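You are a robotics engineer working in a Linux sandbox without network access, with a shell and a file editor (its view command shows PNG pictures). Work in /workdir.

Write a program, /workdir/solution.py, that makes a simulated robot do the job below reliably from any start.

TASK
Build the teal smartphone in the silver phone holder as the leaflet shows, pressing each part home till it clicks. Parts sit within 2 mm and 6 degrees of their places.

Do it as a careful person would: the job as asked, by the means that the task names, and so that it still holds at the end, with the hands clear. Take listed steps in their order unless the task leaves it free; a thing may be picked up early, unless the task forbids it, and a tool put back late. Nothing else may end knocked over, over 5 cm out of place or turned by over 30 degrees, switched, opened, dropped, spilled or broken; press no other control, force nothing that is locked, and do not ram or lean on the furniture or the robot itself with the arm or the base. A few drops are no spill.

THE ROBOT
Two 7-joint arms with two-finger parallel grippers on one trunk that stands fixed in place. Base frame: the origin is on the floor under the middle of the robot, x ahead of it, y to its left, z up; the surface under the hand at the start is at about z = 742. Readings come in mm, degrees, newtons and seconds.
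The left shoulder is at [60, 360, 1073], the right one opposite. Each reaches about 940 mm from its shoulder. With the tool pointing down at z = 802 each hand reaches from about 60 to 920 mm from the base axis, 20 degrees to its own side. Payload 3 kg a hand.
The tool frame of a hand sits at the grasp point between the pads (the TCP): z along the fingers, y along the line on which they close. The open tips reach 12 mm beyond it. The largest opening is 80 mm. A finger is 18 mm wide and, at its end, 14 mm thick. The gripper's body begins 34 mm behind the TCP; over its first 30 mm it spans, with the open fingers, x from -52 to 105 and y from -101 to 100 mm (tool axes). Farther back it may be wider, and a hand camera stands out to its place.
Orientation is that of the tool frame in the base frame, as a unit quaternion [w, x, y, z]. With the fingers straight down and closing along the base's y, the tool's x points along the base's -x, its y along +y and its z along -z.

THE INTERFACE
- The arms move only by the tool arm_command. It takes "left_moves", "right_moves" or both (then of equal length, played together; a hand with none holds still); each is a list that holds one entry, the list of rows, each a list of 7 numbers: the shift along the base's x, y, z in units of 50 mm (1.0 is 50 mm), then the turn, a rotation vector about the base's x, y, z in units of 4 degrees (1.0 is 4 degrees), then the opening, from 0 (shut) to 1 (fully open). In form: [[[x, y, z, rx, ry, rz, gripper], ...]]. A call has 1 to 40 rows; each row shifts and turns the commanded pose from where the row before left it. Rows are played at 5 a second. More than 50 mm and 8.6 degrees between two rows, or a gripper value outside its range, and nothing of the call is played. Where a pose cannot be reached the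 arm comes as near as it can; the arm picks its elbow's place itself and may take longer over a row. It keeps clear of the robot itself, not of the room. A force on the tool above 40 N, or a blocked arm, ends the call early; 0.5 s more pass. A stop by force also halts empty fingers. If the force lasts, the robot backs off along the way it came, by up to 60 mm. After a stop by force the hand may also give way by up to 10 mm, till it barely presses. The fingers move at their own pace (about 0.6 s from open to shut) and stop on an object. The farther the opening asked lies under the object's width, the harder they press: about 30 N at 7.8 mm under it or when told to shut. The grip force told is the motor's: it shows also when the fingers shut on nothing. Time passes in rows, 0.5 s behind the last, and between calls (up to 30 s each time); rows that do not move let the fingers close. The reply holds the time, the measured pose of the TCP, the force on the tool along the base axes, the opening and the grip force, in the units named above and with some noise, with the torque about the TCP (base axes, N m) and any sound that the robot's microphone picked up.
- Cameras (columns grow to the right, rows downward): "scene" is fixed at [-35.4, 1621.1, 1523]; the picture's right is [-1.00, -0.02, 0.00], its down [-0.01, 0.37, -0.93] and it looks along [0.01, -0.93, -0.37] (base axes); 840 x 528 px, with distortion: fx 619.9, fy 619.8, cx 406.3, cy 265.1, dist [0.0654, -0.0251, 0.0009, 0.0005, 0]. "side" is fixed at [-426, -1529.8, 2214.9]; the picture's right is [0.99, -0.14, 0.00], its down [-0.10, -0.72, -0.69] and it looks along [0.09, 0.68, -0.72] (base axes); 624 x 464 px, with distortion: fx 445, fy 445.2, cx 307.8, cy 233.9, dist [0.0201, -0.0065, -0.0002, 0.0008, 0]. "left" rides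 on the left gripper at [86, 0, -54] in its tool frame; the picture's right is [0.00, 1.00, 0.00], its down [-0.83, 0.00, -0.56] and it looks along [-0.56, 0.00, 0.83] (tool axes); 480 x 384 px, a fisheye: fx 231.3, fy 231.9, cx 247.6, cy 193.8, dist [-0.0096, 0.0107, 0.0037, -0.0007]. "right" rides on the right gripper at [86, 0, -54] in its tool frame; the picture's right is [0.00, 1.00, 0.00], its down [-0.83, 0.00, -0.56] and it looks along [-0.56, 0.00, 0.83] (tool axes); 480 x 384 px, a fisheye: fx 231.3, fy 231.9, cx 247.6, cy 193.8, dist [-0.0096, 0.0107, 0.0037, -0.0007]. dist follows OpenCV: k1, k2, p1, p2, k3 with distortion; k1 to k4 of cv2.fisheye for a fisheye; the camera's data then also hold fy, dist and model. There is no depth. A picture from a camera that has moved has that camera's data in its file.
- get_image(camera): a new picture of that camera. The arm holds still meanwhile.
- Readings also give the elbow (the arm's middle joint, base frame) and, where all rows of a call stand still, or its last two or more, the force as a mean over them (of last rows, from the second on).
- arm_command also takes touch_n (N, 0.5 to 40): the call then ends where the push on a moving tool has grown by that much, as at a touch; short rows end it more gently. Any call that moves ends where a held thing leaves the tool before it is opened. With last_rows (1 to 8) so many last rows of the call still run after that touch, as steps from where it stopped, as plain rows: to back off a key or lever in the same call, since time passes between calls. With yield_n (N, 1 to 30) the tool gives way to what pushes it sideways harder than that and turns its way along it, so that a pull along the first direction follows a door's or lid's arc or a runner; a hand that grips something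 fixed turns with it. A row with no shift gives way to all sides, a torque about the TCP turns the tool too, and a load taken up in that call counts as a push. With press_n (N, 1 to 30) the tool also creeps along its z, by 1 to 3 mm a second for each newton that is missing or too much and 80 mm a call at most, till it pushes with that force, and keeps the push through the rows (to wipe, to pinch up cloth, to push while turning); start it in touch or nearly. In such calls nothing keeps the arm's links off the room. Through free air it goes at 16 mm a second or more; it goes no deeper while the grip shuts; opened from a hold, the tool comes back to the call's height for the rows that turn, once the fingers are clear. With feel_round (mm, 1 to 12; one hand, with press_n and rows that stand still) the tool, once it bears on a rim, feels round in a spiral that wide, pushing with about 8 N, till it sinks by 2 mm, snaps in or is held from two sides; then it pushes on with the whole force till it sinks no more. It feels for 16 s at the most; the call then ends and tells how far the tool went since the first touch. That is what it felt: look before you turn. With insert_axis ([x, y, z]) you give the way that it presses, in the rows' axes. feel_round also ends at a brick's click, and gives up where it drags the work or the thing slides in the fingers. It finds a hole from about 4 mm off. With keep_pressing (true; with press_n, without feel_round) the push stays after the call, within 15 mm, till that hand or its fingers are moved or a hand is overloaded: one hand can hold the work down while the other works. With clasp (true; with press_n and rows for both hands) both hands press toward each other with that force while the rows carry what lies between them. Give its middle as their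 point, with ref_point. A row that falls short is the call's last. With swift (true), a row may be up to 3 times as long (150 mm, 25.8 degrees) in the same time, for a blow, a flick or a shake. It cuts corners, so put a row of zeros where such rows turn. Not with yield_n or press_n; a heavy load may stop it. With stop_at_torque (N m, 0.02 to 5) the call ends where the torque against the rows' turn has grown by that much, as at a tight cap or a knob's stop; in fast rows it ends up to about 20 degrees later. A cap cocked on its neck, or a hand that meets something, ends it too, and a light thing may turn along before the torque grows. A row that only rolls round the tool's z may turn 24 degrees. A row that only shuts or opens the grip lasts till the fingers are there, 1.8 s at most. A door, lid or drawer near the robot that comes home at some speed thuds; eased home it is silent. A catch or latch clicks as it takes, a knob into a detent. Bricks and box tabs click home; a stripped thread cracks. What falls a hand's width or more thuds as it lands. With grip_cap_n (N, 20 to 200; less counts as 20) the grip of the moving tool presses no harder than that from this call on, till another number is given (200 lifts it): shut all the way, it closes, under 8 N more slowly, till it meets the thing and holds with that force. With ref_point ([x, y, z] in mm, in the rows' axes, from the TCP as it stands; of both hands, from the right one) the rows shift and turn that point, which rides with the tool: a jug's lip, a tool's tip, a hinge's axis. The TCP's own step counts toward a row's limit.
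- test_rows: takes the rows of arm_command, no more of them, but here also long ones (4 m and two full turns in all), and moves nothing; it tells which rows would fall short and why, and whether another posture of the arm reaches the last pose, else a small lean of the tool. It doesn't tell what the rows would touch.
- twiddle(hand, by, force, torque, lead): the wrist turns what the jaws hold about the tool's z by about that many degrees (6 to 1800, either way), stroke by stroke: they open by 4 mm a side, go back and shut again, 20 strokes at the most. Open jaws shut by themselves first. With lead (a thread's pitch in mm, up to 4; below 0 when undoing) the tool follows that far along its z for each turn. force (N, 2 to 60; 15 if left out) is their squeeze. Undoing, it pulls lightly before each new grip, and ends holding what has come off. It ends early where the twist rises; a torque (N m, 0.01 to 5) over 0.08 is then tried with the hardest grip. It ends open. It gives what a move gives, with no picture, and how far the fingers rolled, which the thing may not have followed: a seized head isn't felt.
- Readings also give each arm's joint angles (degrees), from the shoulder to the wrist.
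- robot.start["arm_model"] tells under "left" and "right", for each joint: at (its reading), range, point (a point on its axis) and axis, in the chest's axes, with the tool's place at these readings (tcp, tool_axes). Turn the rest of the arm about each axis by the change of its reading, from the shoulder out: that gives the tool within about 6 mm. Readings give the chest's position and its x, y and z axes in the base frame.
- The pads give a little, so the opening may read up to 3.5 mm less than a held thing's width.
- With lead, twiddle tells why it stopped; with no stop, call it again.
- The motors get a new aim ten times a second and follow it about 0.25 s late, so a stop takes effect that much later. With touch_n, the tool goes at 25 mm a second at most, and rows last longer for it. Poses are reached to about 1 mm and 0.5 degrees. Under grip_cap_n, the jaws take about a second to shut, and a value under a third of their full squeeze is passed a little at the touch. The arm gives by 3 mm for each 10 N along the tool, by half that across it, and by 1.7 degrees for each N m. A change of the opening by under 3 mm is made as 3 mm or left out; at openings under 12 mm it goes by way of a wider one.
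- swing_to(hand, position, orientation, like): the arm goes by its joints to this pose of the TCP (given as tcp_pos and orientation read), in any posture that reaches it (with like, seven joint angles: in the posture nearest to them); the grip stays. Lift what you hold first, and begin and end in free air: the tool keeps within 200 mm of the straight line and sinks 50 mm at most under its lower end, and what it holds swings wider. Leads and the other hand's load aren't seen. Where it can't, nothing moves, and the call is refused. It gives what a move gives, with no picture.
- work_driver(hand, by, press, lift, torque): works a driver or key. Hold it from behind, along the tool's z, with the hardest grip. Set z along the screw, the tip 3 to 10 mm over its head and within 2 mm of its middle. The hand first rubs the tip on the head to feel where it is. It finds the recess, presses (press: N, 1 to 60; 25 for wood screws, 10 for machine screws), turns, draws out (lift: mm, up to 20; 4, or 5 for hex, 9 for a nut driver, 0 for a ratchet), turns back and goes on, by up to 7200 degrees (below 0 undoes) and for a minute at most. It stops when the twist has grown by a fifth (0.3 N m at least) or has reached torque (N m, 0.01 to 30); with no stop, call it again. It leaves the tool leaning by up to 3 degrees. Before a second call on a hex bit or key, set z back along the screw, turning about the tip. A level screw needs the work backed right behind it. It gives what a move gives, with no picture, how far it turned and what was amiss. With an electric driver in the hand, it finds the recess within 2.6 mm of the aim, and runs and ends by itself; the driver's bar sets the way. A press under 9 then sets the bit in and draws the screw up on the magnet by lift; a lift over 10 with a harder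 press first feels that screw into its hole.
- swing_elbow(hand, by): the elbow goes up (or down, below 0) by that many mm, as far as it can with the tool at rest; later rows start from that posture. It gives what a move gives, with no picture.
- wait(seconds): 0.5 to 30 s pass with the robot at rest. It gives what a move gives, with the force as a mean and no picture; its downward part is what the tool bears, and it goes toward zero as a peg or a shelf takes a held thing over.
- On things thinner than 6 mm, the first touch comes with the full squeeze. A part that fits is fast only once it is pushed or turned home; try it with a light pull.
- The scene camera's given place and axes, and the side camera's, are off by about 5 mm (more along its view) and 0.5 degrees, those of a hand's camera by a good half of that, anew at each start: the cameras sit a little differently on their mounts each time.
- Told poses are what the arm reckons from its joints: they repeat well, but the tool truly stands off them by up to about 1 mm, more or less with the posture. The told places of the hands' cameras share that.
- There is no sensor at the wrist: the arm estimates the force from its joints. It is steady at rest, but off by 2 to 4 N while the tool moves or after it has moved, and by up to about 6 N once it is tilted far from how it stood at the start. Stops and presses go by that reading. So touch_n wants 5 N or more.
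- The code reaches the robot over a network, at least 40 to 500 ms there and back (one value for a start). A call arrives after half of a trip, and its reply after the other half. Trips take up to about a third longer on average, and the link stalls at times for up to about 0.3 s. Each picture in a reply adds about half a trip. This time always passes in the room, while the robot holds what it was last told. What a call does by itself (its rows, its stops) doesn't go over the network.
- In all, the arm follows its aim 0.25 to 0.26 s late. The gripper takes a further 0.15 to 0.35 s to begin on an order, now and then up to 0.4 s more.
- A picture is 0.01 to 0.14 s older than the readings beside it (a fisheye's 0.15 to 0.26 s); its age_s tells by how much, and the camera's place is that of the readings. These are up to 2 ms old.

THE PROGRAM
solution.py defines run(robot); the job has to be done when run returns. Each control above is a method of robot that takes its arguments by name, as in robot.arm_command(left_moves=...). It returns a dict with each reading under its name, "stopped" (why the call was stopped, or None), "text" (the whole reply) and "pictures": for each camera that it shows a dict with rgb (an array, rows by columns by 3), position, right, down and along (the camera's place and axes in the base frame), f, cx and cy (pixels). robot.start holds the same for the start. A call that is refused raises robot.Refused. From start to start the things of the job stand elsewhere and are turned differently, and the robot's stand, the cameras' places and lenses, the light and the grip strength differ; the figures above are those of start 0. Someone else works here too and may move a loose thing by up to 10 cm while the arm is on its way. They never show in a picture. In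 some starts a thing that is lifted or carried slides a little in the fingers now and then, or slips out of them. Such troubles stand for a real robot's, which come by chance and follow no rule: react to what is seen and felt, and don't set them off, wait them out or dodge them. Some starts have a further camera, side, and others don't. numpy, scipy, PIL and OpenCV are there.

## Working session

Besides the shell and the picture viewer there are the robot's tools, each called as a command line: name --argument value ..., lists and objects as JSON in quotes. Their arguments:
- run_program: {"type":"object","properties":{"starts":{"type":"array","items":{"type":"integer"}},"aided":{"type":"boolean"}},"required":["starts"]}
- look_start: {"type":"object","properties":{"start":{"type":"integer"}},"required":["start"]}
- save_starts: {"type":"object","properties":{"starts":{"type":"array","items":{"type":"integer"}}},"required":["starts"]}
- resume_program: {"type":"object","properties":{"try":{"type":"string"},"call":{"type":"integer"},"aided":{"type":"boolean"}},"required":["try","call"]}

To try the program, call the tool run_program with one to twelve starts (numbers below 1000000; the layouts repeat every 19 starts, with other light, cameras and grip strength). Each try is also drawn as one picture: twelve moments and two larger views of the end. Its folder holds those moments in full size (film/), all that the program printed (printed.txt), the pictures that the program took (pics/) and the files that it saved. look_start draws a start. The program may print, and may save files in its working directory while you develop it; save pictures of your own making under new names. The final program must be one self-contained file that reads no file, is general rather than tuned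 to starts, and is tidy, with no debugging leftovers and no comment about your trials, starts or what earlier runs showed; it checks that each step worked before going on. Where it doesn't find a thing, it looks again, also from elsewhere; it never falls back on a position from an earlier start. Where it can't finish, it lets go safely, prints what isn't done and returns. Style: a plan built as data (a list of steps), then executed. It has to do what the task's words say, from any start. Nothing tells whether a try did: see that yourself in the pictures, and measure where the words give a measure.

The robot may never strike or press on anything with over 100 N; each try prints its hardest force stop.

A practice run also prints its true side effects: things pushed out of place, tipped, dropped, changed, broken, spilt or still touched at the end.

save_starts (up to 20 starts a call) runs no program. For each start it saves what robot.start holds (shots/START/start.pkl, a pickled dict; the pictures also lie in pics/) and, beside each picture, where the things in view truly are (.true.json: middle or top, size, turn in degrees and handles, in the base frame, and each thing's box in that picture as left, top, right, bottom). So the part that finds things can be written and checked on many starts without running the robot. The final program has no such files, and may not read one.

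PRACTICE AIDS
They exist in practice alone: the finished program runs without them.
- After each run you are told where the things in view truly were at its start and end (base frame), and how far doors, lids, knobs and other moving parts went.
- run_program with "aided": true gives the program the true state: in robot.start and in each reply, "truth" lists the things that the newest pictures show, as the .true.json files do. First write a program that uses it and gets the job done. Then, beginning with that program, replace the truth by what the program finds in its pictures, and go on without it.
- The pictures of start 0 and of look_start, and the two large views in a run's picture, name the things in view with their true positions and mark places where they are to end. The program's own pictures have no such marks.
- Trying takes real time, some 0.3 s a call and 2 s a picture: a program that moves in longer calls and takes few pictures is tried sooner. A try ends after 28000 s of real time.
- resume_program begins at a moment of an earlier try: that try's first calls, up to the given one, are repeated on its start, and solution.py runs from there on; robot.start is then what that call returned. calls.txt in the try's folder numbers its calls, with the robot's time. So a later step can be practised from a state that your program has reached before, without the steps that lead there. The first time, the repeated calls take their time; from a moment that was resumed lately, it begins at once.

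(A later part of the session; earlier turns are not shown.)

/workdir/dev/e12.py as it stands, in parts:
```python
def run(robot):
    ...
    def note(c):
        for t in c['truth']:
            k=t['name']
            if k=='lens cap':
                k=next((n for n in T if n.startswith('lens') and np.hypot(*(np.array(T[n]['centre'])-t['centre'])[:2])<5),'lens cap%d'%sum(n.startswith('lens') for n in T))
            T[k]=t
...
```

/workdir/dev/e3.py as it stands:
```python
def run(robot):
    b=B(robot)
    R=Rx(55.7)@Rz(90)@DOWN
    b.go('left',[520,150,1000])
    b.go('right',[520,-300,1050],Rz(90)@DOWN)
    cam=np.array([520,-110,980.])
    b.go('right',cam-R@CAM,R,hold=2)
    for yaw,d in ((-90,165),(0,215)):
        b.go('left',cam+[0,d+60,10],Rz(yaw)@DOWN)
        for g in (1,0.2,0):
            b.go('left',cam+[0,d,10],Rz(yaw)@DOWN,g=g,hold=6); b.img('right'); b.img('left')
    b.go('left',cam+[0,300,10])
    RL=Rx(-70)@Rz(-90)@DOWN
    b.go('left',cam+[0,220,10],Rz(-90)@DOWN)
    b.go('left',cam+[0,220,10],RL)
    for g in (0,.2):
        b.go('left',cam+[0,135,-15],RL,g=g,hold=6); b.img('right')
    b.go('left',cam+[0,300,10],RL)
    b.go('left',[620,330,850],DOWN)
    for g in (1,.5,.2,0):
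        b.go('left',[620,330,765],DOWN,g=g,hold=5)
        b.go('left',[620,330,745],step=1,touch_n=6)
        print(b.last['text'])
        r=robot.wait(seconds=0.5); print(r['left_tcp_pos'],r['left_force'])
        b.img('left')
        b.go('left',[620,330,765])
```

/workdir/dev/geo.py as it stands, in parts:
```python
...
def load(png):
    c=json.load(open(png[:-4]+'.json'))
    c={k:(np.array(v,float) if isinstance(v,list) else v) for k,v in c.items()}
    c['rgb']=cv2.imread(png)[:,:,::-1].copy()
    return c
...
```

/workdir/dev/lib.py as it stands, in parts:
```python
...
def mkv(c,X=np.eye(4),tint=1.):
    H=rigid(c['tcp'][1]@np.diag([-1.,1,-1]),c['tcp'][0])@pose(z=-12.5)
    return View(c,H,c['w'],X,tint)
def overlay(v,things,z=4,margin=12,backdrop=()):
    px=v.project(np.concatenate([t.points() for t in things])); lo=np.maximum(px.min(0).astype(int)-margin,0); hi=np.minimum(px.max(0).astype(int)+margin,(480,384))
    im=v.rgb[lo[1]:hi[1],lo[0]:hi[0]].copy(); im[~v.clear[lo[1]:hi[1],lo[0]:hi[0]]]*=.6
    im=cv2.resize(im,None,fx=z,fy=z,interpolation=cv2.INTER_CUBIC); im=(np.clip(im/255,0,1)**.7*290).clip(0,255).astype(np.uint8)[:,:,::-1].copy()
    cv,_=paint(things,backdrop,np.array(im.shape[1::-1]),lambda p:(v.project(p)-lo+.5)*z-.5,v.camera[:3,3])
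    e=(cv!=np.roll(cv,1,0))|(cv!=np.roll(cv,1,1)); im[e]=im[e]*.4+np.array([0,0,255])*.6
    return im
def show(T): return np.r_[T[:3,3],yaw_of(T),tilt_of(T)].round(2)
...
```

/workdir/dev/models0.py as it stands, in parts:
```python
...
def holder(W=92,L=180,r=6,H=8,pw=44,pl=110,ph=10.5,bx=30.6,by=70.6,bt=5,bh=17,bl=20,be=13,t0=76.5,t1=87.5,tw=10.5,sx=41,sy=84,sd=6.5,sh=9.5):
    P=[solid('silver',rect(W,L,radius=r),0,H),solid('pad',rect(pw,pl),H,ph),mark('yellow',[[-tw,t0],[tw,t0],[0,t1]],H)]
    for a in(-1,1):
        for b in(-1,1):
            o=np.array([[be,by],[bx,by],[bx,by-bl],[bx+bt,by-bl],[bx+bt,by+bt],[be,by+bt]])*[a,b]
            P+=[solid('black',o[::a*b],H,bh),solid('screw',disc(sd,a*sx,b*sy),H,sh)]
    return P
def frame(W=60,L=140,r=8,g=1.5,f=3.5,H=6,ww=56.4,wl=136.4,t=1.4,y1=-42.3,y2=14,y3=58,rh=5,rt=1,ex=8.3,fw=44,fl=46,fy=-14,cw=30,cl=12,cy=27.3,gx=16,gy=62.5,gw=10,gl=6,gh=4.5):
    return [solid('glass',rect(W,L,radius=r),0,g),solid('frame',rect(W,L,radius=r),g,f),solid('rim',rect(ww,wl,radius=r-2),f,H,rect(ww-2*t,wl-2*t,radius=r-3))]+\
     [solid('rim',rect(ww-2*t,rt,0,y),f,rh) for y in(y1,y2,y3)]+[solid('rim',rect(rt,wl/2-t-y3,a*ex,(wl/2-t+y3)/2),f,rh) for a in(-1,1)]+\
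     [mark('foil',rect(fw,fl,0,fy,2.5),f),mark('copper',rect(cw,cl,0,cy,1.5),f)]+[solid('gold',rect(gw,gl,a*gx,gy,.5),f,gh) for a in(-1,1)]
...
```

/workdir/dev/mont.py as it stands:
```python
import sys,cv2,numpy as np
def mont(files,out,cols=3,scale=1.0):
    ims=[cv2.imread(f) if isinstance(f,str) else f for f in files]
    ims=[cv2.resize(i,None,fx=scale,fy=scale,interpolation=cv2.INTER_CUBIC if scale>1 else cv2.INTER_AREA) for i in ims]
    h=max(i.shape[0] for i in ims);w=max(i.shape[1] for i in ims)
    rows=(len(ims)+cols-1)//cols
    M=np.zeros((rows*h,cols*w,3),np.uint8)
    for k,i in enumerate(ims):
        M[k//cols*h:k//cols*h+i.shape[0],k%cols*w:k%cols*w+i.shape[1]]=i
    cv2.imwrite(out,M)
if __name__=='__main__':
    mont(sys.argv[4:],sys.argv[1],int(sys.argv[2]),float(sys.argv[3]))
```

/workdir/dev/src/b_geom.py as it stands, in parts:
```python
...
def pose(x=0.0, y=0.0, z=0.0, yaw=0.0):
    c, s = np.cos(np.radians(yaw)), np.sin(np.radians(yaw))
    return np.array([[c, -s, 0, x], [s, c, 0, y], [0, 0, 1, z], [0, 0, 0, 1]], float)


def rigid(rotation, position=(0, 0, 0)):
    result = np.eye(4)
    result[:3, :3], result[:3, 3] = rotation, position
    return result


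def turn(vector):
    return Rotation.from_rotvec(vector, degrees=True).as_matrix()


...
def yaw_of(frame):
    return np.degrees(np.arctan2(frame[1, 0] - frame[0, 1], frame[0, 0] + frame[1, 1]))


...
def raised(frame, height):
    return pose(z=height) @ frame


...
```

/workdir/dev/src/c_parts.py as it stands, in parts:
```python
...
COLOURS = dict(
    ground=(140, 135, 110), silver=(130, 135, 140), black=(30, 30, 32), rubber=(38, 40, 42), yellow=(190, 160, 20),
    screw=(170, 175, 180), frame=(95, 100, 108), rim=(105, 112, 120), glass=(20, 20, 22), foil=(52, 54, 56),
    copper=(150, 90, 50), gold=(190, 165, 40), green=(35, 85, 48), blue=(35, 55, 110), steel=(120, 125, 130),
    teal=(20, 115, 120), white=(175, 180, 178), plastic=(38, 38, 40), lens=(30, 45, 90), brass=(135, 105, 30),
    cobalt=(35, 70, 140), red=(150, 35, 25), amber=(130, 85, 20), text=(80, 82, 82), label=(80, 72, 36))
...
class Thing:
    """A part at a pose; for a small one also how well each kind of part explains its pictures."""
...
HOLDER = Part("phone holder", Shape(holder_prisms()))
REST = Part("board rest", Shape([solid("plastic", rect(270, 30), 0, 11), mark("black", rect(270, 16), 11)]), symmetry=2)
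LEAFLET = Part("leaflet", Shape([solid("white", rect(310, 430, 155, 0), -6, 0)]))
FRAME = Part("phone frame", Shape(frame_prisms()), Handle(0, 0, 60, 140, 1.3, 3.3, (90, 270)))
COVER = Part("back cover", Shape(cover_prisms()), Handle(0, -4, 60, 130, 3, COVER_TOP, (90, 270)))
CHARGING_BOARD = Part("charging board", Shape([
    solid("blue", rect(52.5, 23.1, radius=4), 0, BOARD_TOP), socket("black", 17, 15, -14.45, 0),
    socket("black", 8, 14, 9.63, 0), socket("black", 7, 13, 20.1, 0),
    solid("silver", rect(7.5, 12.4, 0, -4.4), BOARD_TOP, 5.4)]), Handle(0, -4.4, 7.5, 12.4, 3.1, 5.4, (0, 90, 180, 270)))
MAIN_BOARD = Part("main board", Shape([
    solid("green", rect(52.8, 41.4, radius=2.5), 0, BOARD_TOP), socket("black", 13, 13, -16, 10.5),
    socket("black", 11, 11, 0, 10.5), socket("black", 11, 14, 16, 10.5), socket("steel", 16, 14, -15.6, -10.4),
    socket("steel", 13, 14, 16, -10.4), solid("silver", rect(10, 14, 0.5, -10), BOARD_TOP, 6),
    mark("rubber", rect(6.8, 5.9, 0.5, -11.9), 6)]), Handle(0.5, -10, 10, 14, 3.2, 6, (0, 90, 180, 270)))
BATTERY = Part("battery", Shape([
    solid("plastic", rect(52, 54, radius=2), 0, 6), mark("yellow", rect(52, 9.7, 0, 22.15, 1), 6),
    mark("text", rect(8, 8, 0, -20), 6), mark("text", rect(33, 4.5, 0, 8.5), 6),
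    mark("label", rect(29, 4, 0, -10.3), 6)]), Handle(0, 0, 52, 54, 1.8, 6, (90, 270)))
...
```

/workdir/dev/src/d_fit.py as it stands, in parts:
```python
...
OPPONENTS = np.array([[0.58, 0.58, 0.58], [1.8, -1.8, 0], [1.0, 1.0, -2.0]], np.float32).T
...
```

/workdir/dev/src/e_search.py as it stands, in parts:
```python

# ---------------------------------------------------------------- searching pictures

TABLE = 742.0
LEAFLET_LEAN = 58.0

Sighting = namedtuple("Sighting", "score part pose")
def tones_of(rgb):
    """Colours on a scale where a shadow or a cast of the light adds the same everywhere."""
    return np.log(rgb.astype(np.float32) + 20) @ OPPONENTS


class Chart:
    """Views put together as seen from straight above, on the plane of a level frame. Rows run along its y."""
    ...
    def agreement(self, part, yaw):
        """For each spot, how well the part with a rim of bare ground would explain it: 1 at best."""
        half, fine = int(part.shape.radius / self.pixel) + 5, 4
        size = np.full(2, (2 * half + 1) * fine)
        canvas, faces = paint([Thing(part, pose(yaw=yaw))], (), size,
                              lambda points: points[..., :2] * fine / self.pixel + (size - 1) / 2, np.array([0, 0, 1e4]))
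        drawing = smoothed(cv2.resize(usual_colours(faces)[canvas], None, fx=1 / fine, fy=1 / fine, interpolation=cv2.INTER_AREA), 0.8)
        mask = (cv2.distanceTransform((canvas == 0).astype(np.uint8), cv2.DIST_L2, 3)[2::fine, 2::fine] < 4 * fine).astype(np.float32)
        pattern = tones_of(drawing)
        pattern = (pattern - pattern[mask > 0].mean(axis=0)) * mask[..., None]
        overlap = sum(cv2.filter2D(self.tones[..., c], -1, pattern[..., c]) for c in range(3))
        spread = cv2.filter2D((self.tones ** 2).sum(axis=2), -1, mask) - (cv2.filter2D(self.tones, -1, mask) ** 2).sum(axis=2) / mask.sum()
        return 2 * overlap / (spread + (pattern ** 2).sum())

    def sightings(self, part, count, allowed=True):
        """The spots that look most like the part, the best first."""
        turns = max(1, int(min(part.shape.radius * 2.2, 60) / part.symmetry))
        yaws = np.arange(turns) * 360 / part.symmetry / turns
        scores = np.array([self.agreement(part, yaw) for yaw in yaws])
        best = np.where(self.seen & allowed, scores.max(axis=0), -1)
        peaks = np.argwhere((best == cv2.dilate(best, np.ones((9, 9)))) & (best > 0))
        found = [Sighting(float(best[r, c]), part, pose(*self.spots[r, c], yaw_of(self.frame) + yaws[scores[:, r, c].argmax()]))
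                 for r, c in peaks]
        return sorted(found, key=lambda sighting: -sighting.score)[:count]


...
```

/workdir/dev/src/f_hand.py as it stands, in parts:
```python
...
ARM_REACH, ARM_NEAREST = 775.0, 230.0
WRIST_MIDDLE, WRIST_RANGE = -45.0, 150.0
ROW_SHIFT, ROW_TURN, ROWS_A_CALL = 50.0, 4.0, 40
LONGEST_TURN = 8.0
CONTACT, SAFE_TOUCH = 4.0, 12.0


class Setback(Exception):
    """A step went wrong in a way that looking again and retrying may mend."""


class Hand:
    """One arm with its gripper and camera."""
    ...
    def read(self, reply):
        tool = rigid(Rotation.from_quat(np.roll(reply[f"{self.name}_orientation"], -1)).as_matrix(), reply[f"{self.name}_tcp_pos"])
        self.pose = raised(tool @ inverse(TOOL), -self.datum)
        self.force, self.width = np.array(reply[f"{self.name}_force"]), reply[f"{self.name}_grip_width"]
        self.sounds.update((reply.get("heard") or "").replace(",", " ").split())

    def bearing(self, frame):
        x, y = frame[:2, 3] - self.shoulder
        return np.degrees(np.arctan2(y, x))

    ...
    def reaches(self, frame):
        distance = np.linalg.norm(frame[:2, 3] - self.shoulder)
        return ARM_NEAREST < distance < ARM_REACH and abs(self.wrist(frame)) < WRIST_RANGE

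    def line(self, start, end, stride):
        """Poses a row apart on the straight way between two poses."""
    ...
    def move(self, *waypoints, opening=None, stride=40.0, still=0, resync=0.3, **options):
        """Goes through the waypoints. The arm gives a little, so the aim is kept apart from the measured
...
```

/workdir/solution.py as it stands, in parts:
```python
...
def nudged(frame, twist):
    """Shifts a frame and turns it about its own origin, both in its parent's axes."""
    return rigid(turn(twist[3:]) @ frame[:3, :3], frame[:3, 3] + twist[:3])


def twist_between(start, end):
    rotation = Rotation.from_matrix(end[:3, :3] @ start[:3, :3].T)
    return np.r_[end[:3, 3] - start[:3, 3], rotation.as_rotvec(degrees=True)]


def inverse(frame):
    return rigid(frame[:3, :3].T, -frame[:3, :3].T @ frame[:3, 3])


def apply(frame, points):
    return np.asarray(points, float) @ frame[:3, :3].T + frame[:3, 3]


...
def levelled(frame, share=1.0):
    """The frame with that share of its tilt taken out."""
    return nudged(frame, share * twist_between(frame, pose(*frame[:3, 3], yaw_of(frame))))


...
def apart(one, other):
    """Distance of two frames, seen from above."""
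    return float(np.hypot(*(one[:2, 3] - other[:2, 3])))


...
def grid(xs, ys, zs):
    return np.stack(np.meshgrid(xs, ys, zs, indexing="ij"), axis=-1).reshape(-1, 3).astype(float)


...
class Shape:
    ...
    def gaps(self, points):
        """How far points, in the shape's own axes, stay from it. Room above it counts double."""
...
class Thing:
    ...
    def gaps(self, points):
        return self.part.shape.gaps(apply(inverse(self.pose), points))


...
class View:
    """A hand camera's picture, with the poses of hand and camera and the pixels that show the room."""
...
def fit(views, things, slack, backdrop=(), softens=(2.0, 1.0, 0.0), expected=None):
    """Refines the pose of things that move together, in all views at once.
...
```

```bash
cd /workdir/dev && python - <<'E'
import pickle,numpy as np
T=pickle.load(open('truth.pkl','rb'))
for s,L in T.items():
    d=[(round(min(np.hypot(t['centre'][0]-60,t['centre'][1]-y) for y in(360,-360))),t['name'],t['centre'][:2]) for t in L]
    d.sort(reverse=True); print(s,len(L),d[:2], 'x',min(t['centre'][0] for t in L),'y',min(t['centre'][1] for t in L),max(t['centre'][1] for t in L))
L=pickle.load(open('../runs/013_start2/log.pkl','rb')); A=L[0]['all']
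print([t for t in (A.values() if isinstance(A,dict) else A) if t['name']=='radio shield'])
print([t for t in T[2] if t['name']=='radio shield'])
E
```

```text
0 16 [(727, 'main camera', [757.0, -155.0]), (690, 'slim battery', [743.0, 265.0])] x 467.0 y -417.0 265.0
1 16 [(719, 'back cover', [756.0, 180.0]), (639, 'processor shield', [654.0, -124.0])] x 348.0 y -387.0 215.0
2 16 [(754, 'main board', [737.0, 28.0]), (715, 'slim battery', [733.0, 118.0])] x 481.0 y -598.0 172.0
3 16 [(653, 'processor shield', [614.0, -15.0]), (644, 'loudspeaker', [684.0, -199.0])] x 394.0 y -425.0 264.0
4 16 [(661, 'zoom camera', [656.0, -74.0]), (646, 'vibration unit', [656.0, -110.0])] x 356.0 y -390.0 210.0
5 16 [(607, 'main board', [571.0, 32.0]), (606, 'lens cap', [655.0, -473.0])] x 325.0 y -473.0 151.0
6 16 [(650, 'main board', [647.0, 80.0]), (623, 'radio shield', [683.0, -348.0])] x 412.0 y -517.0 169.0
7 16 [(547, 'lens cap', [582.0, -196.0]), (538, 'earpiece', [557.0, -155.0])] x 343.0 y -377.0 332.0
8 16 [(680, 'zoom camera', [714.0, -173.0]), (621, 'vibration unit', [587.0, 31.0])] x 421.0 y -369.0 283.0
9 14 [(726, 'slim battery', [784.0, 310.0]), (716, 'main board', [763.0, 223.0])] x 509.0 y -290.0 386.0
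10 16 [(572, 'vibration unit', [591.0, -148.0]), (557, 'main board', [592.0, 194.0])] x 330.0 y -316.0 302.0
11 16 [(749, 'wide camera', [788.0, -183.0]), (739, 'radio shield', [754.0, -107.0])] x 516.0 y -278.0 303.0
12 16 [(672, 'processor shield', [640.0, -20.0]), (672, 'earpiece', [715.0, -212.0])] x 398.0 y -423.0 261.0
13 16 [(606, 'charging board', [606.0, 98.0]), (587, 'lens cap', [625.0, -202.0])] x 365.0 y -337.0 368.0
14 16 [(664, 'zoom camera', [649.0, 53.0]), (598, 'loudspeaker', [613.0, -133.0])] x 347.0 y -363.0 339.0
15 16 [(747, 'radio shield', [802.0, -270.0]), (712, 'main board', [749.0, 181.0])] x 497.0 y -398.0 270.0
16 16 [(665, 'main board', [638.0, -32.0]), (639, 'slim battery', [623.0, 57.0])] x 411.0 y -505.0 159.0
17 16 [(656, 'main board', [688.0, 171.0]), (656, 'board rest', [688.0, 171.0])] x 431.0 y -388.0 283.0
18 16 [(649, 'processor shield', [656.0, -102.0]), (624, 'radio shield', [643.0, -137.0])] x 346.0 y -464.0 209.0
[{'name': 'radio shield', 'centre': [869.0, -409.0, 744.0], 'size': [13.0, 14.0, 4.0], 'yaw': 98.0, 'tilt': 0, 'foot_top_z': [742.0, 746.0]}]
[]
```

```bash
cd /workdir/dev && python - <<'E'
s=open('src/e_search.py').read()
a=s.index('        pattern = tones_of(drawing)'); b=s.index('    def sightings')
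s=s[:a]+'''        pattern = tones_of(drawing) * mask[..., None]
        overlap = sum(cv2.filter2D(self.tones[..., c], -1, pattern[..., c]) for c in range(3))
        return 2 * overlap / (cv2.filter2D((self.tones ** 2).sum(axis=2), -1, mask) + (pattern ** 2).sum())

'''+s[b:]
s=s.replace('''    """Colours on a scale where a shadow or a cast of the light adds the same everywhere."""
    return np.log(rgb.astype(np.float32) + 20) @ OPPONENTS''','''    """How colours differ from that of the bare mat, in lightness and two hues."""
    return np.log((rgb + 20) / np.add(COLOURS["ground"], 20)).astype(np.float32) @ OPPONENTS''')
s+='''

def mat_tint(view):
    """The gains that give the mat, the commonest warm and light colour in the view, its usual colour."""
    pixels = view.rgb[view.clear] + 1
    warmth, light = np.log(pixels[:, 0] / pixels[:, 2]), pixels[:, 1]
    warm = pixels[(warmth > 0.1) & (warmth < 0.7) & (light > 0.6 * np.percentile(light, 80))]
    return COLOURS["ground"] / np.median(warm, axis=0)


def find_leaflet(views, holder):
    """The leaflet's foot is a long edge from mat to white beyond the top of the holder."""
    edges = []
    for yaw in np.arange(-36, 36.1, 1.5):
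        chart = Chart(views, holder.pose @ pose(yaw=yaw) @ pose(y=190), 1000, 220, 2.5)
        blue = np.log(chart.rgb[..., 2] + 20) + np.log(chart.rgb[..., 1] + 20)
        bare = np.exp(-(chart.tones ** 2).sum(axis=2) / 0.3)
        step = np.clip(blue[4:] - blue[:-4], -0.1, 0.5) * bare[:-4] * chart.seen[4:] * chart.seen[:-4]
        strength = cv2.blur(step, (int(430 / chart.pixel), 1), borderType=cv2.BORDER_CONSTANT)
        row, column = np.unravel_index(strength.argmax(), strength.shape)
        edges.append((strength.max(), *chart.spots[row + 2, column], yaw_of(chart.frame) + 90))
    strength, *place = max(edges)
    return Sighting(strength, LEAFLET, pose(*place) @ rigid(turn([0, -LEAFLET_LEAN, 0])))
'''
open('src/e_search.py','w').write(s)
E
cat > t5.py <<'E'
from lib import *
import glob
for s in (2,14):
    L=pickle.load(open(glob.glob(f'../runs/013_start{s}')[0]+'/log.pkl','rb')); A=L[0]['all']
    tint={h:np.median([mat_tint(mkv(c)) for c in L if c['hand']==h and c['tag']=='survey'],axis=0) for h in('left','right')}; print(tint)
    V=[mkv(c,tint=tint[c['hand']]) for c in L if c['tag']=='survey']
    t0=time.time(); ch=Chart(V,pose(570,-80,750),620,1140,2.5); print('chart',time.time()-t0)
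    for p in (HOLDER,REST,FRAME,COVER,MAIN_BOARD,BATTERY,CHARGING_BOARD):
        t0=time.time(); S=ch.sightings(p,3); print(p.name,[(round(x.score,2),*show(x.pose)[[0,1,3]].round().astype(int).tolist()) for x in S],round(time.time()-t0,1))
        if p is HOLDER: H=Thing(p,raised(S[0].pose,-8))
    t0=time.time(); l=find_leaflet(V,H); print(l.score,show(l.pose),time.time()-t0)
E
python t5.py
```

```text
{'left': array([0.88932806, 0.86860725, 0.81521739]), 'right': array([0.79096045, 0.79881657, 0.76388889])}
chart 0.2131054401397705
phone holder [(0.86, 682, -180, -90), (0.7, 740, -50, 180), (0.64, 570, 165, 126)] 1.9
board rest [(0.83, 728, 28, 96), (0.82, 452, 168, 90), (0.82, 452, 8, 90)] 1.0
phone frame [(0.94, 580, 175, 120), (0.78, 600, 188, -54), (0.66, 710, -195, 174)] 1.5
back cover [(0.93, 620, 35, 84), (0.7, 805, 345, -90), (0.7, 828, 345, -90)] 1.5
main board [(0.78, 878, -125, 180), (0.74, 860, -280, -174), (0.74, 590, 180, -60)] 1.9
battery [(0.68, 745, -80, -84), (0.68, 740, 140, -72), (0.67, 745, 122, -90)] 1.9
charging board [(0.91, 510, -102, 6), (0.74, 860, -280, -174), (0.73, 388, 325, 0)] 1.8
0.28684074856734487 [ 804.5 -159.3  742.     1.5   58. ] 2.82774019241333
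{'left': array([0.87513674, 0.94086935, 0.89809384]), 'right': array([0.95890411, 0.97826087, 0.95652174])}
chart 0.28018617630004883
phone holder [(0.88, 535, -30, -90), (0.74, 580, 158, 168), (0.67, 538, -548, 0)] 1.9
board rest [(0.84, 598, 235, 78), (0.78, 298, 258, 90), (0.78, 295, 182, 90)] 0.9
phone frame [(0.94, 442, 342, -90), (0.79, 415, 342, 90), (0.74, 535, -518, 18)] 1.4
back cover [(0.78, 422, 72, 120), (0.71, 330, 488, 90), (0.71, 712, 488, -90)] 1.4
main board [(0.73, 602, 238, -18), (0.72, 748, -165, 168), (0.71, 428, 345, 90)] 1.9
battery [(0.72, 638, 335, -108), (0.72, 635, 322, -108), (0.68, 578, 128, -108)] 2.0
charging board [(0.92, 435, -78, -30), (0.77, 748, -168, 174), (0.75, 772, 488, 90)] 1.9
0.41387877715789334 [697.5 -27.5 742.   -0.   58. ] 3.135547637939453
```

```bash
cd /workdir/dev && cat >> src/e_search.py <<'E'


def calibrate(views, holder):
    """The correction of a camera's mount with which all its views agree on the holder, and the holder's pose."""
    correction, place = np.eye(4), holder.pose
    for softens in ((4.0, 2.0, 1.0), (1.0, 0.0)):
        sights = []
        for view in views:
            found = fit([view], [Thing(HOLDER, place)], (8, 8, 3, 0.6, 0.6, 3), softens=softens)
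            values, vectors = np.linalg.eigh(found.normal)
            root = np.sqrt(np.maximum(values, 0))[:, None] * vectors.T
            sights.append((view.camera, inverse(view.camera) @ found.pose, root))

        def errors(x):
            misses = [root @ twist_between(camera @ nudged(np.eye(4), x[:6]) @ seen, pose(x[6], x[7], TABLE, x[8]))
                      for camera, seen, root in sights]
            return np.concatenate([*misses, twist_between(np.eye(4), correction @ nudged(np.eye(4), x[:6])) / MOUNT_PLAY])

        best = least_squares(errors, np.r_[np.zeros(6), place[:2, 3], yaw_of(place)], loss="soft_l1", f_scale=2).x
        change, place = nudged(np.eye(4), best[:6]), pose(best[6], best[7], TABLE, best[8])
        correction = correction @ change
        for view in views:
            view.camera = view.camera @ change
    return correction, place
E
sed -i 's/^LEAFLET_LEAN = 58.0/LEAFLET_LEAN = 58.0\nMOUNT_PLAY = np.array([3, 3, 3, 0.3, 0.3, 0.3])/' src/e_search.py
python - <<'E'
s=open('/workdir/dev/src/f_hand.py').read()
s=s.replace('''        distance = np.linalg.norm(frame[:2, 3] - self.shoulder)
''','''        distance = np.linalg.norm(apply(frame, [0, 0, WRIST_HEIGHT])[:2] - self.shoulder)
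''').replace("WRIST_MIDDLE, WRIST_RANGE = -45.0, 150.0","WRIST_MIDDLE, WRIST_RANGE, WRIST_HEIGHT = -45.0, 150.0, 220.0")
s=s.replace('''class Setback(Exception):''','''BODY = np.r_[grid((-20, 20), np.linspace(-101, 101, 9), (46, 110)), grid((-32, 32), (-40, 0, 40), (46,)),
             grid((-53, 72, 106), (-18, 18), (56, 95))] * (-1, 1, 1)


def finger_points(opening):
    """Points on the underside and the flanks of both fingers, in the hand's axes."""
    tips = grid(np.linspace(-9, 9, 7), opening / 2 + np.linspace(0, 14, 5), (0,))
    flanks = grid((-10, 0, 10), (opening / 2 + 14,), (15,)) + np.linspace(0, 1, 3)[:, None, None] * (0, 14, 18)
    one = np.r_[tips, flanks.reshape(-1, 3)]
    return np.r_[one, one * (1, -1, 1)]


class Setback(Exception):''').replace("CONTACT, SAFE_TOUCH = 4.0, 12.0\n\n\n","CONTACT, SAFE_TOUCH = 4.0, 12.0\n")
open('/workdir/dev/src/f_hand.py','w').write(s)
E
cat > tail_collect.py <<'E'


import pickle,time
HOVER=TABLE+45
def run(robot):
    log=[]; sounds=Counter(); hands=[Hand(robot,n,sounds) for n in('left','right')]; alls={}
    def shot(h,tag):
        r=robot.get_image(camera=h.name); c=dict(r['pictures'][h.name]); c.update(tag=tag,hand=h.name,H=h.pose,w=h.width,truth=r.get('truth'),X=h.correction,tint=h.tint); log.append(c)
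        for t in r['truth']:
            if t['name']=='lens cap':
                k=next((k for k in alls if k.startswith('lens cap') and np.hypot(*np.subtract(alls[k]['centre'],t['centre'])[:2])<5),'lens cap%d'%len(alls))
            else: k=t['name']
            alls[k]=t
        return View(c,h.pose,h.width,h.correction,h.tint)
    def room(p): return leaf.gaps(apply(p,np.r_[BODY,finger_points(80)])).min()
    def travel(h,t,**kw):
        z=max(h.aim[2,3],t[2,3]); a=raised(h.aim,z-h.aim[2,3]); b=raised(t,z-t[2,3])
        for back in range(0,240,40):
            sh=pose(*(-back*levelled(leaf.pose)[:2,0])); way=[h.aim,a,sh@a,sh@b,b,t]
            if min(room(p) for u,v in zip(way,way[1:]) for p in h.line(u,v,20))>min(25,room(t)-2,room(h.aim)-2): break
        h.move(*[v for u,v in zip(way,way[1:]) if np.abs(u-v).max()>1e-6] or [t],still=2,**kw)
    try:
        V=[]
        for h in hands: h.move(pose(*h.pose[:2,3],max(1050,h.pose[2,3])),pose(450,h.side*200,1050),opening=80,still=2); h.tint=mat_tint(v:=shot(h,'over')); v.rgb*=h.tint; V.append(v)
        for h in hands: h.move(pose(620,h.side*200,1050),still=2); V.append(shot(h,'over'))
        S=Chart(V,pose(600,-50,TABLE+9),500,700,3).sightings(HOLDER,3)
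        F=max((fit(V,[Thing(HOLDER,raised(s.pose,-9))],(10,10,2,.5,.5,8),softens=(2,1,0)) for s in S),key=lambda f:f.score+f.likeness)
        H=Thing(HOLDER,F.pose); l=find_leaflet(V,H); leaf=Thing(LEAFLET,l.pose)
        print('H',np.round([*H.pose[:3,3],yaw_of(H.pose),F.score,F.likeness,S[0].score,S[1].score],2),'L',np.round([*l.pose[:2,3],yaw_of(l.pose),l.score],2))
        for h in hands: travel(h,pose(400,h.side*480,950))
        for h in hands:
            out=H.pose[:2,3]-h.shoulder; at=h.shoulder+out*min(1,(ARM_REACH-40)/np.linalg.norm(out)); b=h.bearing(H.pose); V=[]
            for wr,z,back in ((90,130,60),(90,85,0),(10,85,0),(-80,85,0),(-170,85,0),(-170,130,-40)):
                t=pose(*at,TABLE+z,b+h.side*wr)@pose(-back*0)
                while room(t)<30: t=pose(-10)@t
                travel(h,t); V.append(shot(h,'cal'))
            h.correction,p=calibrate(V,H); H=Thing(HOLDER,p); print(h.name,twist_between(np.eye(4),h.correction).round(2),np.round([*p[:2,3],yaw_of(p)],2))
            travel(h,pose(*at-(60,0),TABLE+145))
            for i,y in enumerate((110,320) if h.side>0 else (-100,-310,-520)):
                done=[]
                for x in (700,540,380)[::1 if i%2==0 else -1]:
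                    t=pose(x,y,TABLE+145)
                    while room(t)<40 or not h.reaches(t): t=pose(-10)@t
                    if any(apart(t,d)<50 for d in done): continue
                    done.append(t); travel(h,t); shot(h,'survey')
            travel(h,pose(400,h.side*480,950))
        log[0]['all']=dict(alls)
        names=[k for k,t in alls.items() if max(t['size'])<55]
        for h in hands:
            for k in names:
                t=alls[k]; P=pose(*t['centre'][:2],HOVER)
                if h is not min(hands,key=lambda g:np.linalg.norm(g.shoulder-P[:2,3])): continue
                if hash(k+str(robot.start['left_tcp_pos']))%2 and k not in('charging board','radio shield','vibration unit'): continue
                for wr in (20,-50):
                    q=pose(*P[:3,3],h.bearing(P)+h.side*wr)
                    while room(q)<25 or not h.reaches(q): q=pose(-10)@q
                    travel(h,q); shot(h,k)
            travel(h,pose(400,h.side*480,950))
    finally:
        log[0]['start']={k:v for k,v in robot.start.items() if k not in('pictures','text')}; log[0]['end']=alls
        pickle.dump(log,open('log.pkl','wb'))
E
cat src/*.py tail_collect.py > ../solution.py; python -c "import ast;ast.parse(open('/workdir/solution.py').read())"
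```

```text
(no output)
```

run_program --starts '[2,6]' --aided true

```text
start 2: the program ran to its end; ended at 213 s after 118 calls; force stops 0; side effects: none; picture: runs/015_start2/film.png
truly, at the start (base frame, mm): phone frame middle [580.0, 172.0, 745.0], turned 120.0 degrees; main board middle [737.0, 28.0, 756.0], turned -87.0 degrees; charging board middle [511.0, -103.0, 745.0], turned 4.0 degrees; processor shield middle [540.0, -463.0, 744.0], turned 56.0 degrees; earpiece middle [493.0, 2.0, 745.0], turned -83.0 degrees; main camera middle [522.0, -171.0, 745.0], turned 63.0 degrees; wide camera middle [588.0, -471.0, 745.0], turned 24.0 degrees; zoom camera middle [708.0, -314.0, 745.0], turned 48.0 degrees; loudspeaker middle [536.0, -353.0, 745.0], turned -179.0 degrees; vibration unit middle [589.0, -60.0, 744.0], turned -1.0 degrees; headphone port middle [604.0, -598.0, 745.0], turned -41.0 degrees; slim battery middle [733.0, 118.0, 756.0], turned -87.0 degrees; back cover middle [618.0, 33.0, 748.0], turned 82.0 degrees; lens cap middle [481.0, -423.0, 743.0], turned 23.0 degrees; lens cap middle [561.0, -530.0, 744.0], turned 84.0 degrees; fingerprint reader middle [587.0, -357.0, 744.0], turned -129.0 degrees
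truly, at the end (base frame, mm): phone frame middle [580.0, 172.0, 745.0], turned 120.0 degrees; main board middle [737.0, 28.0, 756.0], turned -87.0 degrees; charging board middle [511.0, -103.0, 745.0], turned 4.0 degrees; processor shield middle [540.0, -463.0, 744.0], turned 56.0 degrees; earpiece middle [493.0, 2.0, 745.0], turned -83.0 degrees; main camera middle [522.0, -171.0, 745.0], turned 63.0 degrees; wide camera middle [588.0, -471.0, 745.0], turned 24.0 degrees; loudspeaker middle [536.0, -353.0, 745.0], turned -179.0 degrees; vibration unit middle [589.0, -60.0, 744.0], turned -1.0 degrees; slim battery middle [733.0, 118.0, 756.0], turned -87.0 degrees; back cover middle [618.0, 33.0, 748.0], turned 82.0 degrees; lens cap middle [481.0, -423.0, 743.0], turned 23.0 degrees; fingerprint reader middle [587.0, -357.0, 744.0], turned -129.0 degrees; cleaning caddy middle [535.0, 465.0, 757.0], turned -90.0 degrees; swab tube middle [717.0, 435.0, 784.0], turned -90.0 degrees; dust brush middle [715.0, 375.0, 793.0], turned -90.0 degrees
H [ 6.8513e+02 -1.8038e+02  7.3541e+02 -8.9880e+01  8.7000e-01  7.7000e-01
  9.5000e-01  6.9000e-01] L [ 8.0440e+02 -1.6385e+02  3.1200e+00  3.3000e-01]
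left [-2.46 -0.56 -4.53  0.01  0.17  0.17] [ 679.89 -178.31  -89.96]
right [ 1.75 -0.25 -1.61 -0.04  0.01  0.  ] [ 680.35 -179.79  -89.93]

start 6: the program ran to its end; ended at 192 s after 110 calls; force stops 0; side effects: none; picture: runs/015_start6/film.png
truly, at the start (base frame, mm): phone frame middle [495.0, -61.0, 745.0], turned 84.0 degrees; main board middle [647.0, 80.0, 756.0], turned -82.0 degrees; charging board middle [544.0, -136.0, 753.0], turned -27.0 degrees; processor shield middle [640.0, -348.0, 744.0], turned 176.0 degrees; radio shield middle [683.0, -348.0, 744.0], turned -112.0 degrees; earpiece middle [578.0, -357.0, 745.0], turned 20.0 degrees; main camera middle [492.0, -271.0, 745.0], turned 160.0 degrees; wide camera middle [412.0, -129.0, 745.0], turned -149.0 degrees; zoom camera middle [492.0, -391.0, 745.0], turned 57.0 degrees; loudspeaker middle [488.0, -517.0, 745.0], turned 22.0 degrees; vibration unit middle [528.0, -302.0, 744.0], turned -75.0 degrees; headphone port middle [444.0, -196.0, 745.0], turned 141.0 degrees; slim battery middle [635.0, 169.0, 756.0], turned -82.0 degrees; back cover middle [473.0, 129.0, 748.0], turned 37.0 degrees; lens cap middle [442.0, -486.0, 744.0], turned -3.0 degrees; lens cap middle [520.0, -343.0, 744.0], turned -23.0 degrees
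truly, at the end (base frame, mm): phone frame middle [495.0, -61.0, 745.0], turned 84.0 degrees; main board middle [647.0, 80.0, 756.0], turned -82.0 degrees; charging board middle [544.0, -136.0, 753.0], turned -27.0 degrees; processor shield middle [640.0, -348.0, 744.0], turned 176.0 degrees; radio shield middle [683.0, -348.0, 744.0], turned -112.0 degrees; main camera middle [492.0, -271.0, 745.0], turned 160.0 degrees; wide camera middle [412.0, -129.0, 745.0], turned -149.0 degrees; zoom camera middle [492.0, -391.0, 745.0], turned 57.0 degrees; loudspeaker middle [488.0, -517.0, 745.0], turned 22.0 degrees; vibration unit middle [528.0, -302.0, 744.0], turned -75.0 degrees; headphone port middle [444.0, -196.0, 745.0], turned 141.0 degrees; slim battery middle [635.0, 169.0, 756.0], turned -82.0 degrees; back cover middle [473.0, 129.0, 748.0], turned 37.0 degrees; lens cap middle [442.0, -486.0, 744.0], turned -3.0 degrees; fingerprint reader middle [401.0, -238.0, 744.0], turned 18.0 degrees; cleaning caddy middle [435.0, 465.0, 757.0], turned -90.0 degrees
H [ 5.8064e+02 -1.8233e+02  7.3527e+02 -9.0330e+01  6.7000e-01  5.8000e-01
  8.8000e-01  7.3000e-01] L [ 7.5060e+02 -1.9079e+02 -3.3000e-01  3.4000e-01]
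left [ 1.01 -1.79 -5.77 -0.35 -0.08  0.08] [ 580.56 -179.54  -90.11]
right [ 2.07  0.85 -2.8  -0.19  0.1   0.02] [ 580.54 -179.67  -90.35]
```

```bash
cd /workdir/dev && cat >> lib.py <<'E'
def mv(c,X=None,tint=None): return View(c,c['H'],c['w'],c['X'] if X is None else X,c['tint'] if tint is None else tint)
def load(r): return pickle.load(open(glob.glob(f'/workdir/runs/{r}*')[0]+'/log.pkl','rb'))
E
cat > t6.py <<'E'
from lib import *
ims=[]
for r in('015_start2','015_start6'):
    L=load(r); A=L[0]['all']; print(A.get('phone holder'), L[0]['f'],L[1]['f'],L[0]['dist'])
    H=Thing(HOLDER,pose(*A['phone holder']['centre'][:2],742,A['phone holder']['yaw']))
    for c in L:
        if c['tag'] in('over','cal'):
            v=mv(c,np.eye(4)); f=fit([v],[H],(20,20,20,.1,.1,3),softens=(3,2,1,0,0))
            print(c['tag'],c['hand'],np.linalg.norm(v.camera[:3,3]-H.pose[:3,3]).round(),show(f.pose),round(f.score,2),apply(inverse(v.camera),f.pose[:3,3]).round(1)-apply(inverse(v.camera),H.pose[:3,3]).round(1))
            if c['hand']=='right' and len(ims)<3 and c['tag']=='cal': ims.append(overlay(v,[Thing(HOLDER,f.pose)],3))
mont(ims,'/workdir/v/a.png',3,.7)
E
python t6.py
```

```text
None 231.3 231.3 [-0.0096  0.0107  0.0037 -0.0007]Traceback (most recent call last):
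  File "/workdir/dev/t6.py", line 5, in <module>
    H=Thing(HOLDER,pose(*A['phone holder']['centre'][:2],742,A['phone holder']['yaw']))
                         ~^^^^^^^^^^^^^^^^
KeyError: 'phone holder'
```

View /workdir/v/a.png

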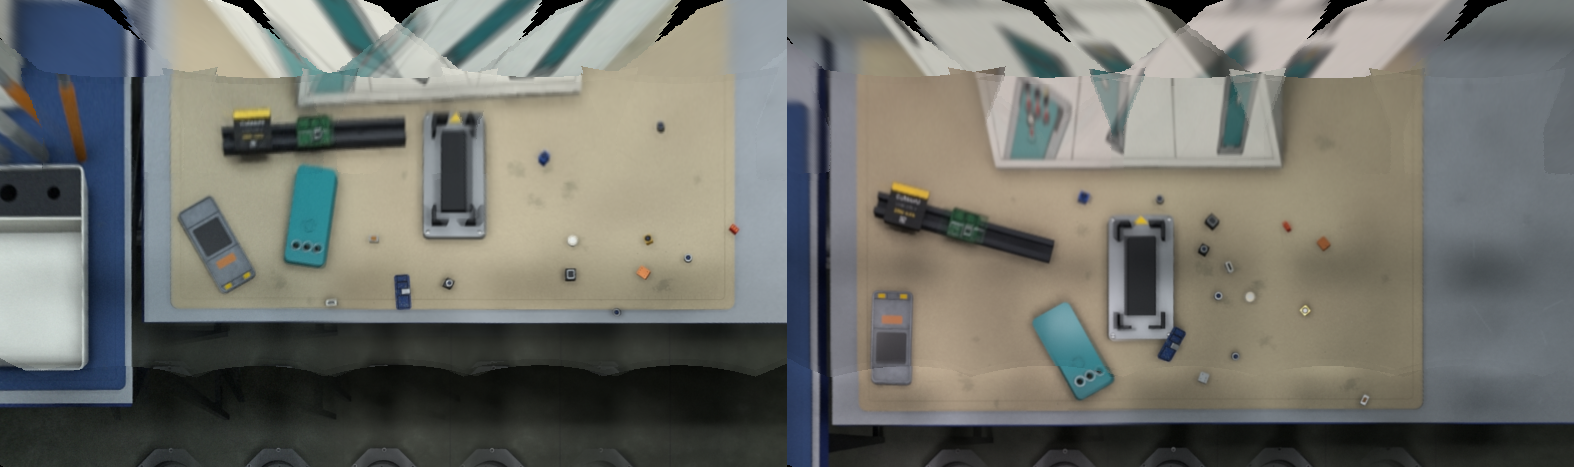

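```bash
cd /workdir/dev && cat > t6.py <<'E'
from lib import *
ims=[]
for r,P in(('015_start2',(680,-180,742,-90)),('015_start6',(580.5,-179.6,742,-90))):
    L=load(r); A=L[0]['all']; print(L[0]['f'],L[1]['f'],L[0]['dist'],L[1]['dist'],L[0]['cx'],L[1]['cx'])
    H=Thing(HOLDER,pose(*P))
    for c in L:
        if c['tag'] in('over','cal'):
            v=mv(c,np.eye(4)); f=fit([v],[H],(20,20,20,.1,.1,3),softens=(3,2,1,0,0))
            print(c['tag'],c['hand'],np.linalg.norm(v.camera[:3,3]-H.pose[:3,3]).round(),show(f.pose),round(f.score,2),(apply(inverse(v.camera),f.pose[:3,3])-apply(inverse(v.camera),H.pose[:3,3])).round(1))
            if c['hand']=='right' and len(ims)<3: ims.append(overlay(v,[Thing(HOLDER,f.pose)],3 if c['tag']=='cal' else 6))
mont(ims,'/workdir/v/a.png',3,.8)
E
python t6.py
```

```text
231.3 231.3 [-0.0096  0.0107  0.0037 -0.0007] [-0.0096  0.0107  0.0037 -0.0007] 247.6 247.6
over left 621.0 [ 683.79 -177.29  738.63  -89.86    0.13] 0.9 [2.7 1.2 4.9]
over right 490.0 [ 681.21 -180.25  741.46  -90.04    0.29] 0.9 [-0.2  0.7  1.1]
over left 554.0 [ 684.28 -177.35  737.67  -89.94    0.06] 0.89 [2.6 1.1 6. ]
over right 402.0 [ 681.97 -180.76  739.94  -89.88    0.25] 0.92 [-0.8  0.5  2.8]
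cal left 230.0 [ 680.84 -175.    739.25  -89.87    0.29] 0.79 [2.6 2.  4.7]
cal left 194.0 [ 680.58 -174.59  738.88  -89.89    0.34] 0.78 [3.1 2.  5.1]
cal left 230.0 [ 682.95 -177.9   738.86  -89.84    0.1 ] 0.82 [ 3.3 -0.6  3.4]
cal left 204.0 [ 679.92 -181.44  738.62  -89.82    0.35] 0.83 [ 0.7 -0.8  3.5]
cal left 153.0 [ 676.36 -178.38  738.23  -89.86    0.07] 0.82 [0.5 1.2 5.3]
cal left 197.0 [ 676.37 -178.22  738.05  -89.9     0.09] 0.82 [0.3 1.1 5.5]
cal right 215.0 [ 678.8  -180.78  741.05  -89.86    0.39] 0.84 [-1.4 -0.2  1. ]
cal right 176.0 [ 679.22 -181.09  740.96  -89.86    0.34] 0.81 [-1.1  0.1  1.3]
cal right 174.0 [ 681.69 -181.5   740.71  -89.95    0.33] 0.76 [-1.7  0.5  1.9]
cal right 173.0 [ 682.05 -178.69  740.81  -89.85    0.21] 0.83 [-2.2  0.2  1.6]
cal right 173.0 [ 678.98 -178.14  740.61  -89.95    0.05] 0.8 [-2.  -0.1  1.6]
cal right 214.0 [ 679.07 -177.87  740.37  -89.92    0.02] 0.81 [-2.2 -0.3  1.7]
231.3 231.3 [-0.0096  0.0107  0.0037 -0.0007] [-0.0096  0.0107  0.0037 -0.0007] 247.6 247.6
over left 575.0 [ 583.73 -181.16  734.82  -89.64    0.13] 0.8 [-1.6 -1.4  7.8]
over right 433.0 [ 579.7  -183.15  737.52  -90.39    0.24] 0.81 [-3.6 -3.2  3.2]
over left 535.0 [ 583.72 -181.55  736.31  -89.77    0.02] 0.73 [-2.  -0.5  6.5]
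over right 377.0 [ 580.38 -182.17  736.22  -90.4     0.07] 0.82 [-2.6 -3.3  4.7]
cal left 216.0 [ 583.7  -177.6   737.55  -90.08    0.25] 0.71 [-0.8  0.6  5.8]
cal left 174.0 [ 583.83 -177.49  737.55  -90.05    0.33] 0.68 [-0.8  0.7  5.8]
cal left 182.0 [ 583.17 -182.41  737.37  -89.9     0.16] 0.73 [-0.7  0.5  6. ]
cal left 177.0 [ 578.   -181.98  737.95  -90.05    0.39] 0.77 [-0.6  0.5  5.3]
cal left 168.0 [ 577.96 -176.6   737.67  -89.98    0.31] 0.79 [-0.9  0.7  5.7]
cal left 209.0 [ 578.13 -176.78  737.58  -89.99    0.28] 0.79 [-0.9  0.5  5.7]
cal right 214.0 [ 578.17 -180.74  738.69  -90.33    0.32] 0.79 [-2.6 -1.6  2.9]
cal right 173.0 [ 578.45 -180.65  739.04  -90.27    0.43] 0.76 [-2.3 -1.4  2.6]
cal right 173.0 [ 581.34 -181.98  739.07  -90.48    0.07] 0.72 [-2.5 -1.3  2.7]
cal right 174.0 [ 582.86 -179.12  739.11  -90.32    0.35] 0.76 [-2.4 -1.5  2.4]
cal right 174.0 [ 579.64 -177.36  738.73  -90.39    0.05] 0.8 [-2.4 -1.4  3. ]
cal right 214.0 [ 579.96 -177.37  738.6   -90.41    0.11] 0.81 [-2.3 -1.8  2.9]
```

View /workdir/v/a.png

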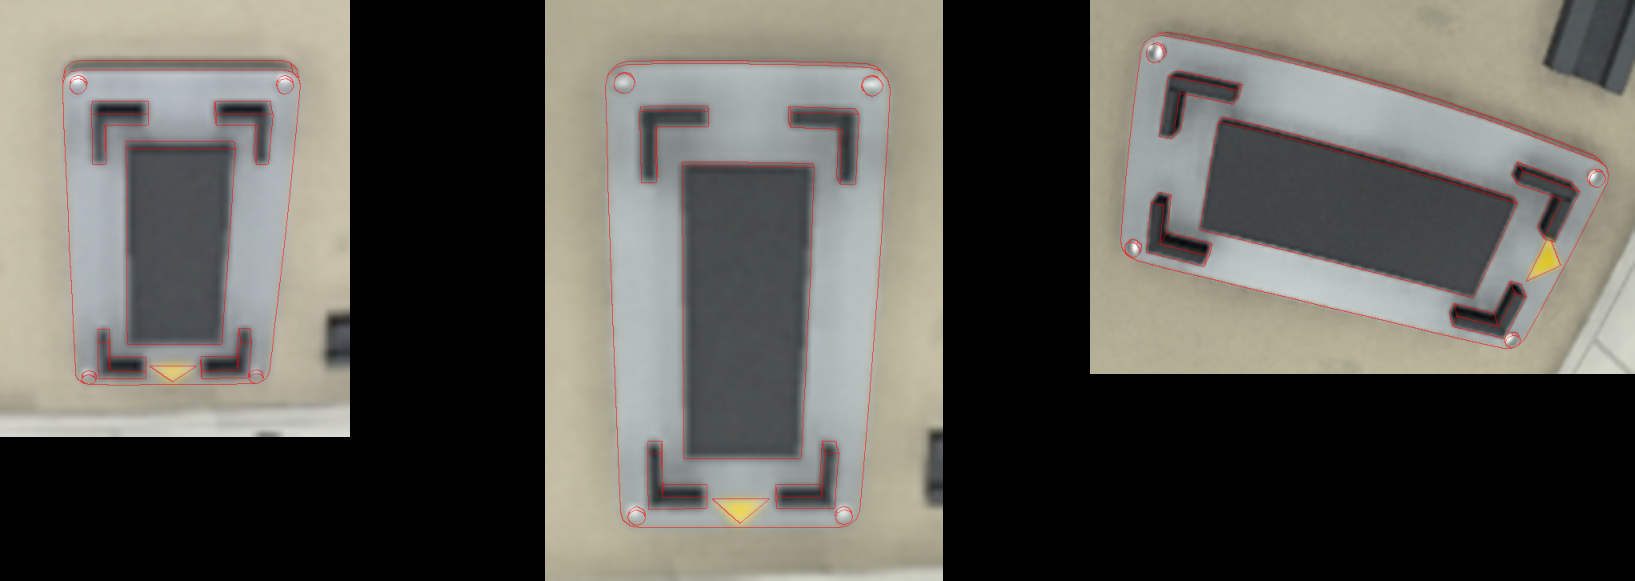

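```bash
cd /workdir/dev && sed -i "s/^import pickle,time/import pickle,time; np.set_printoptions(suppress=True,linewidth=200)/; s/(10,10,2,.5,.5,8)/(10,10,.1,.1,.1,8)/" tail_collect.py && cat src/*.py tail_collect.py > ../solution.py
```

```text
(no output)
```

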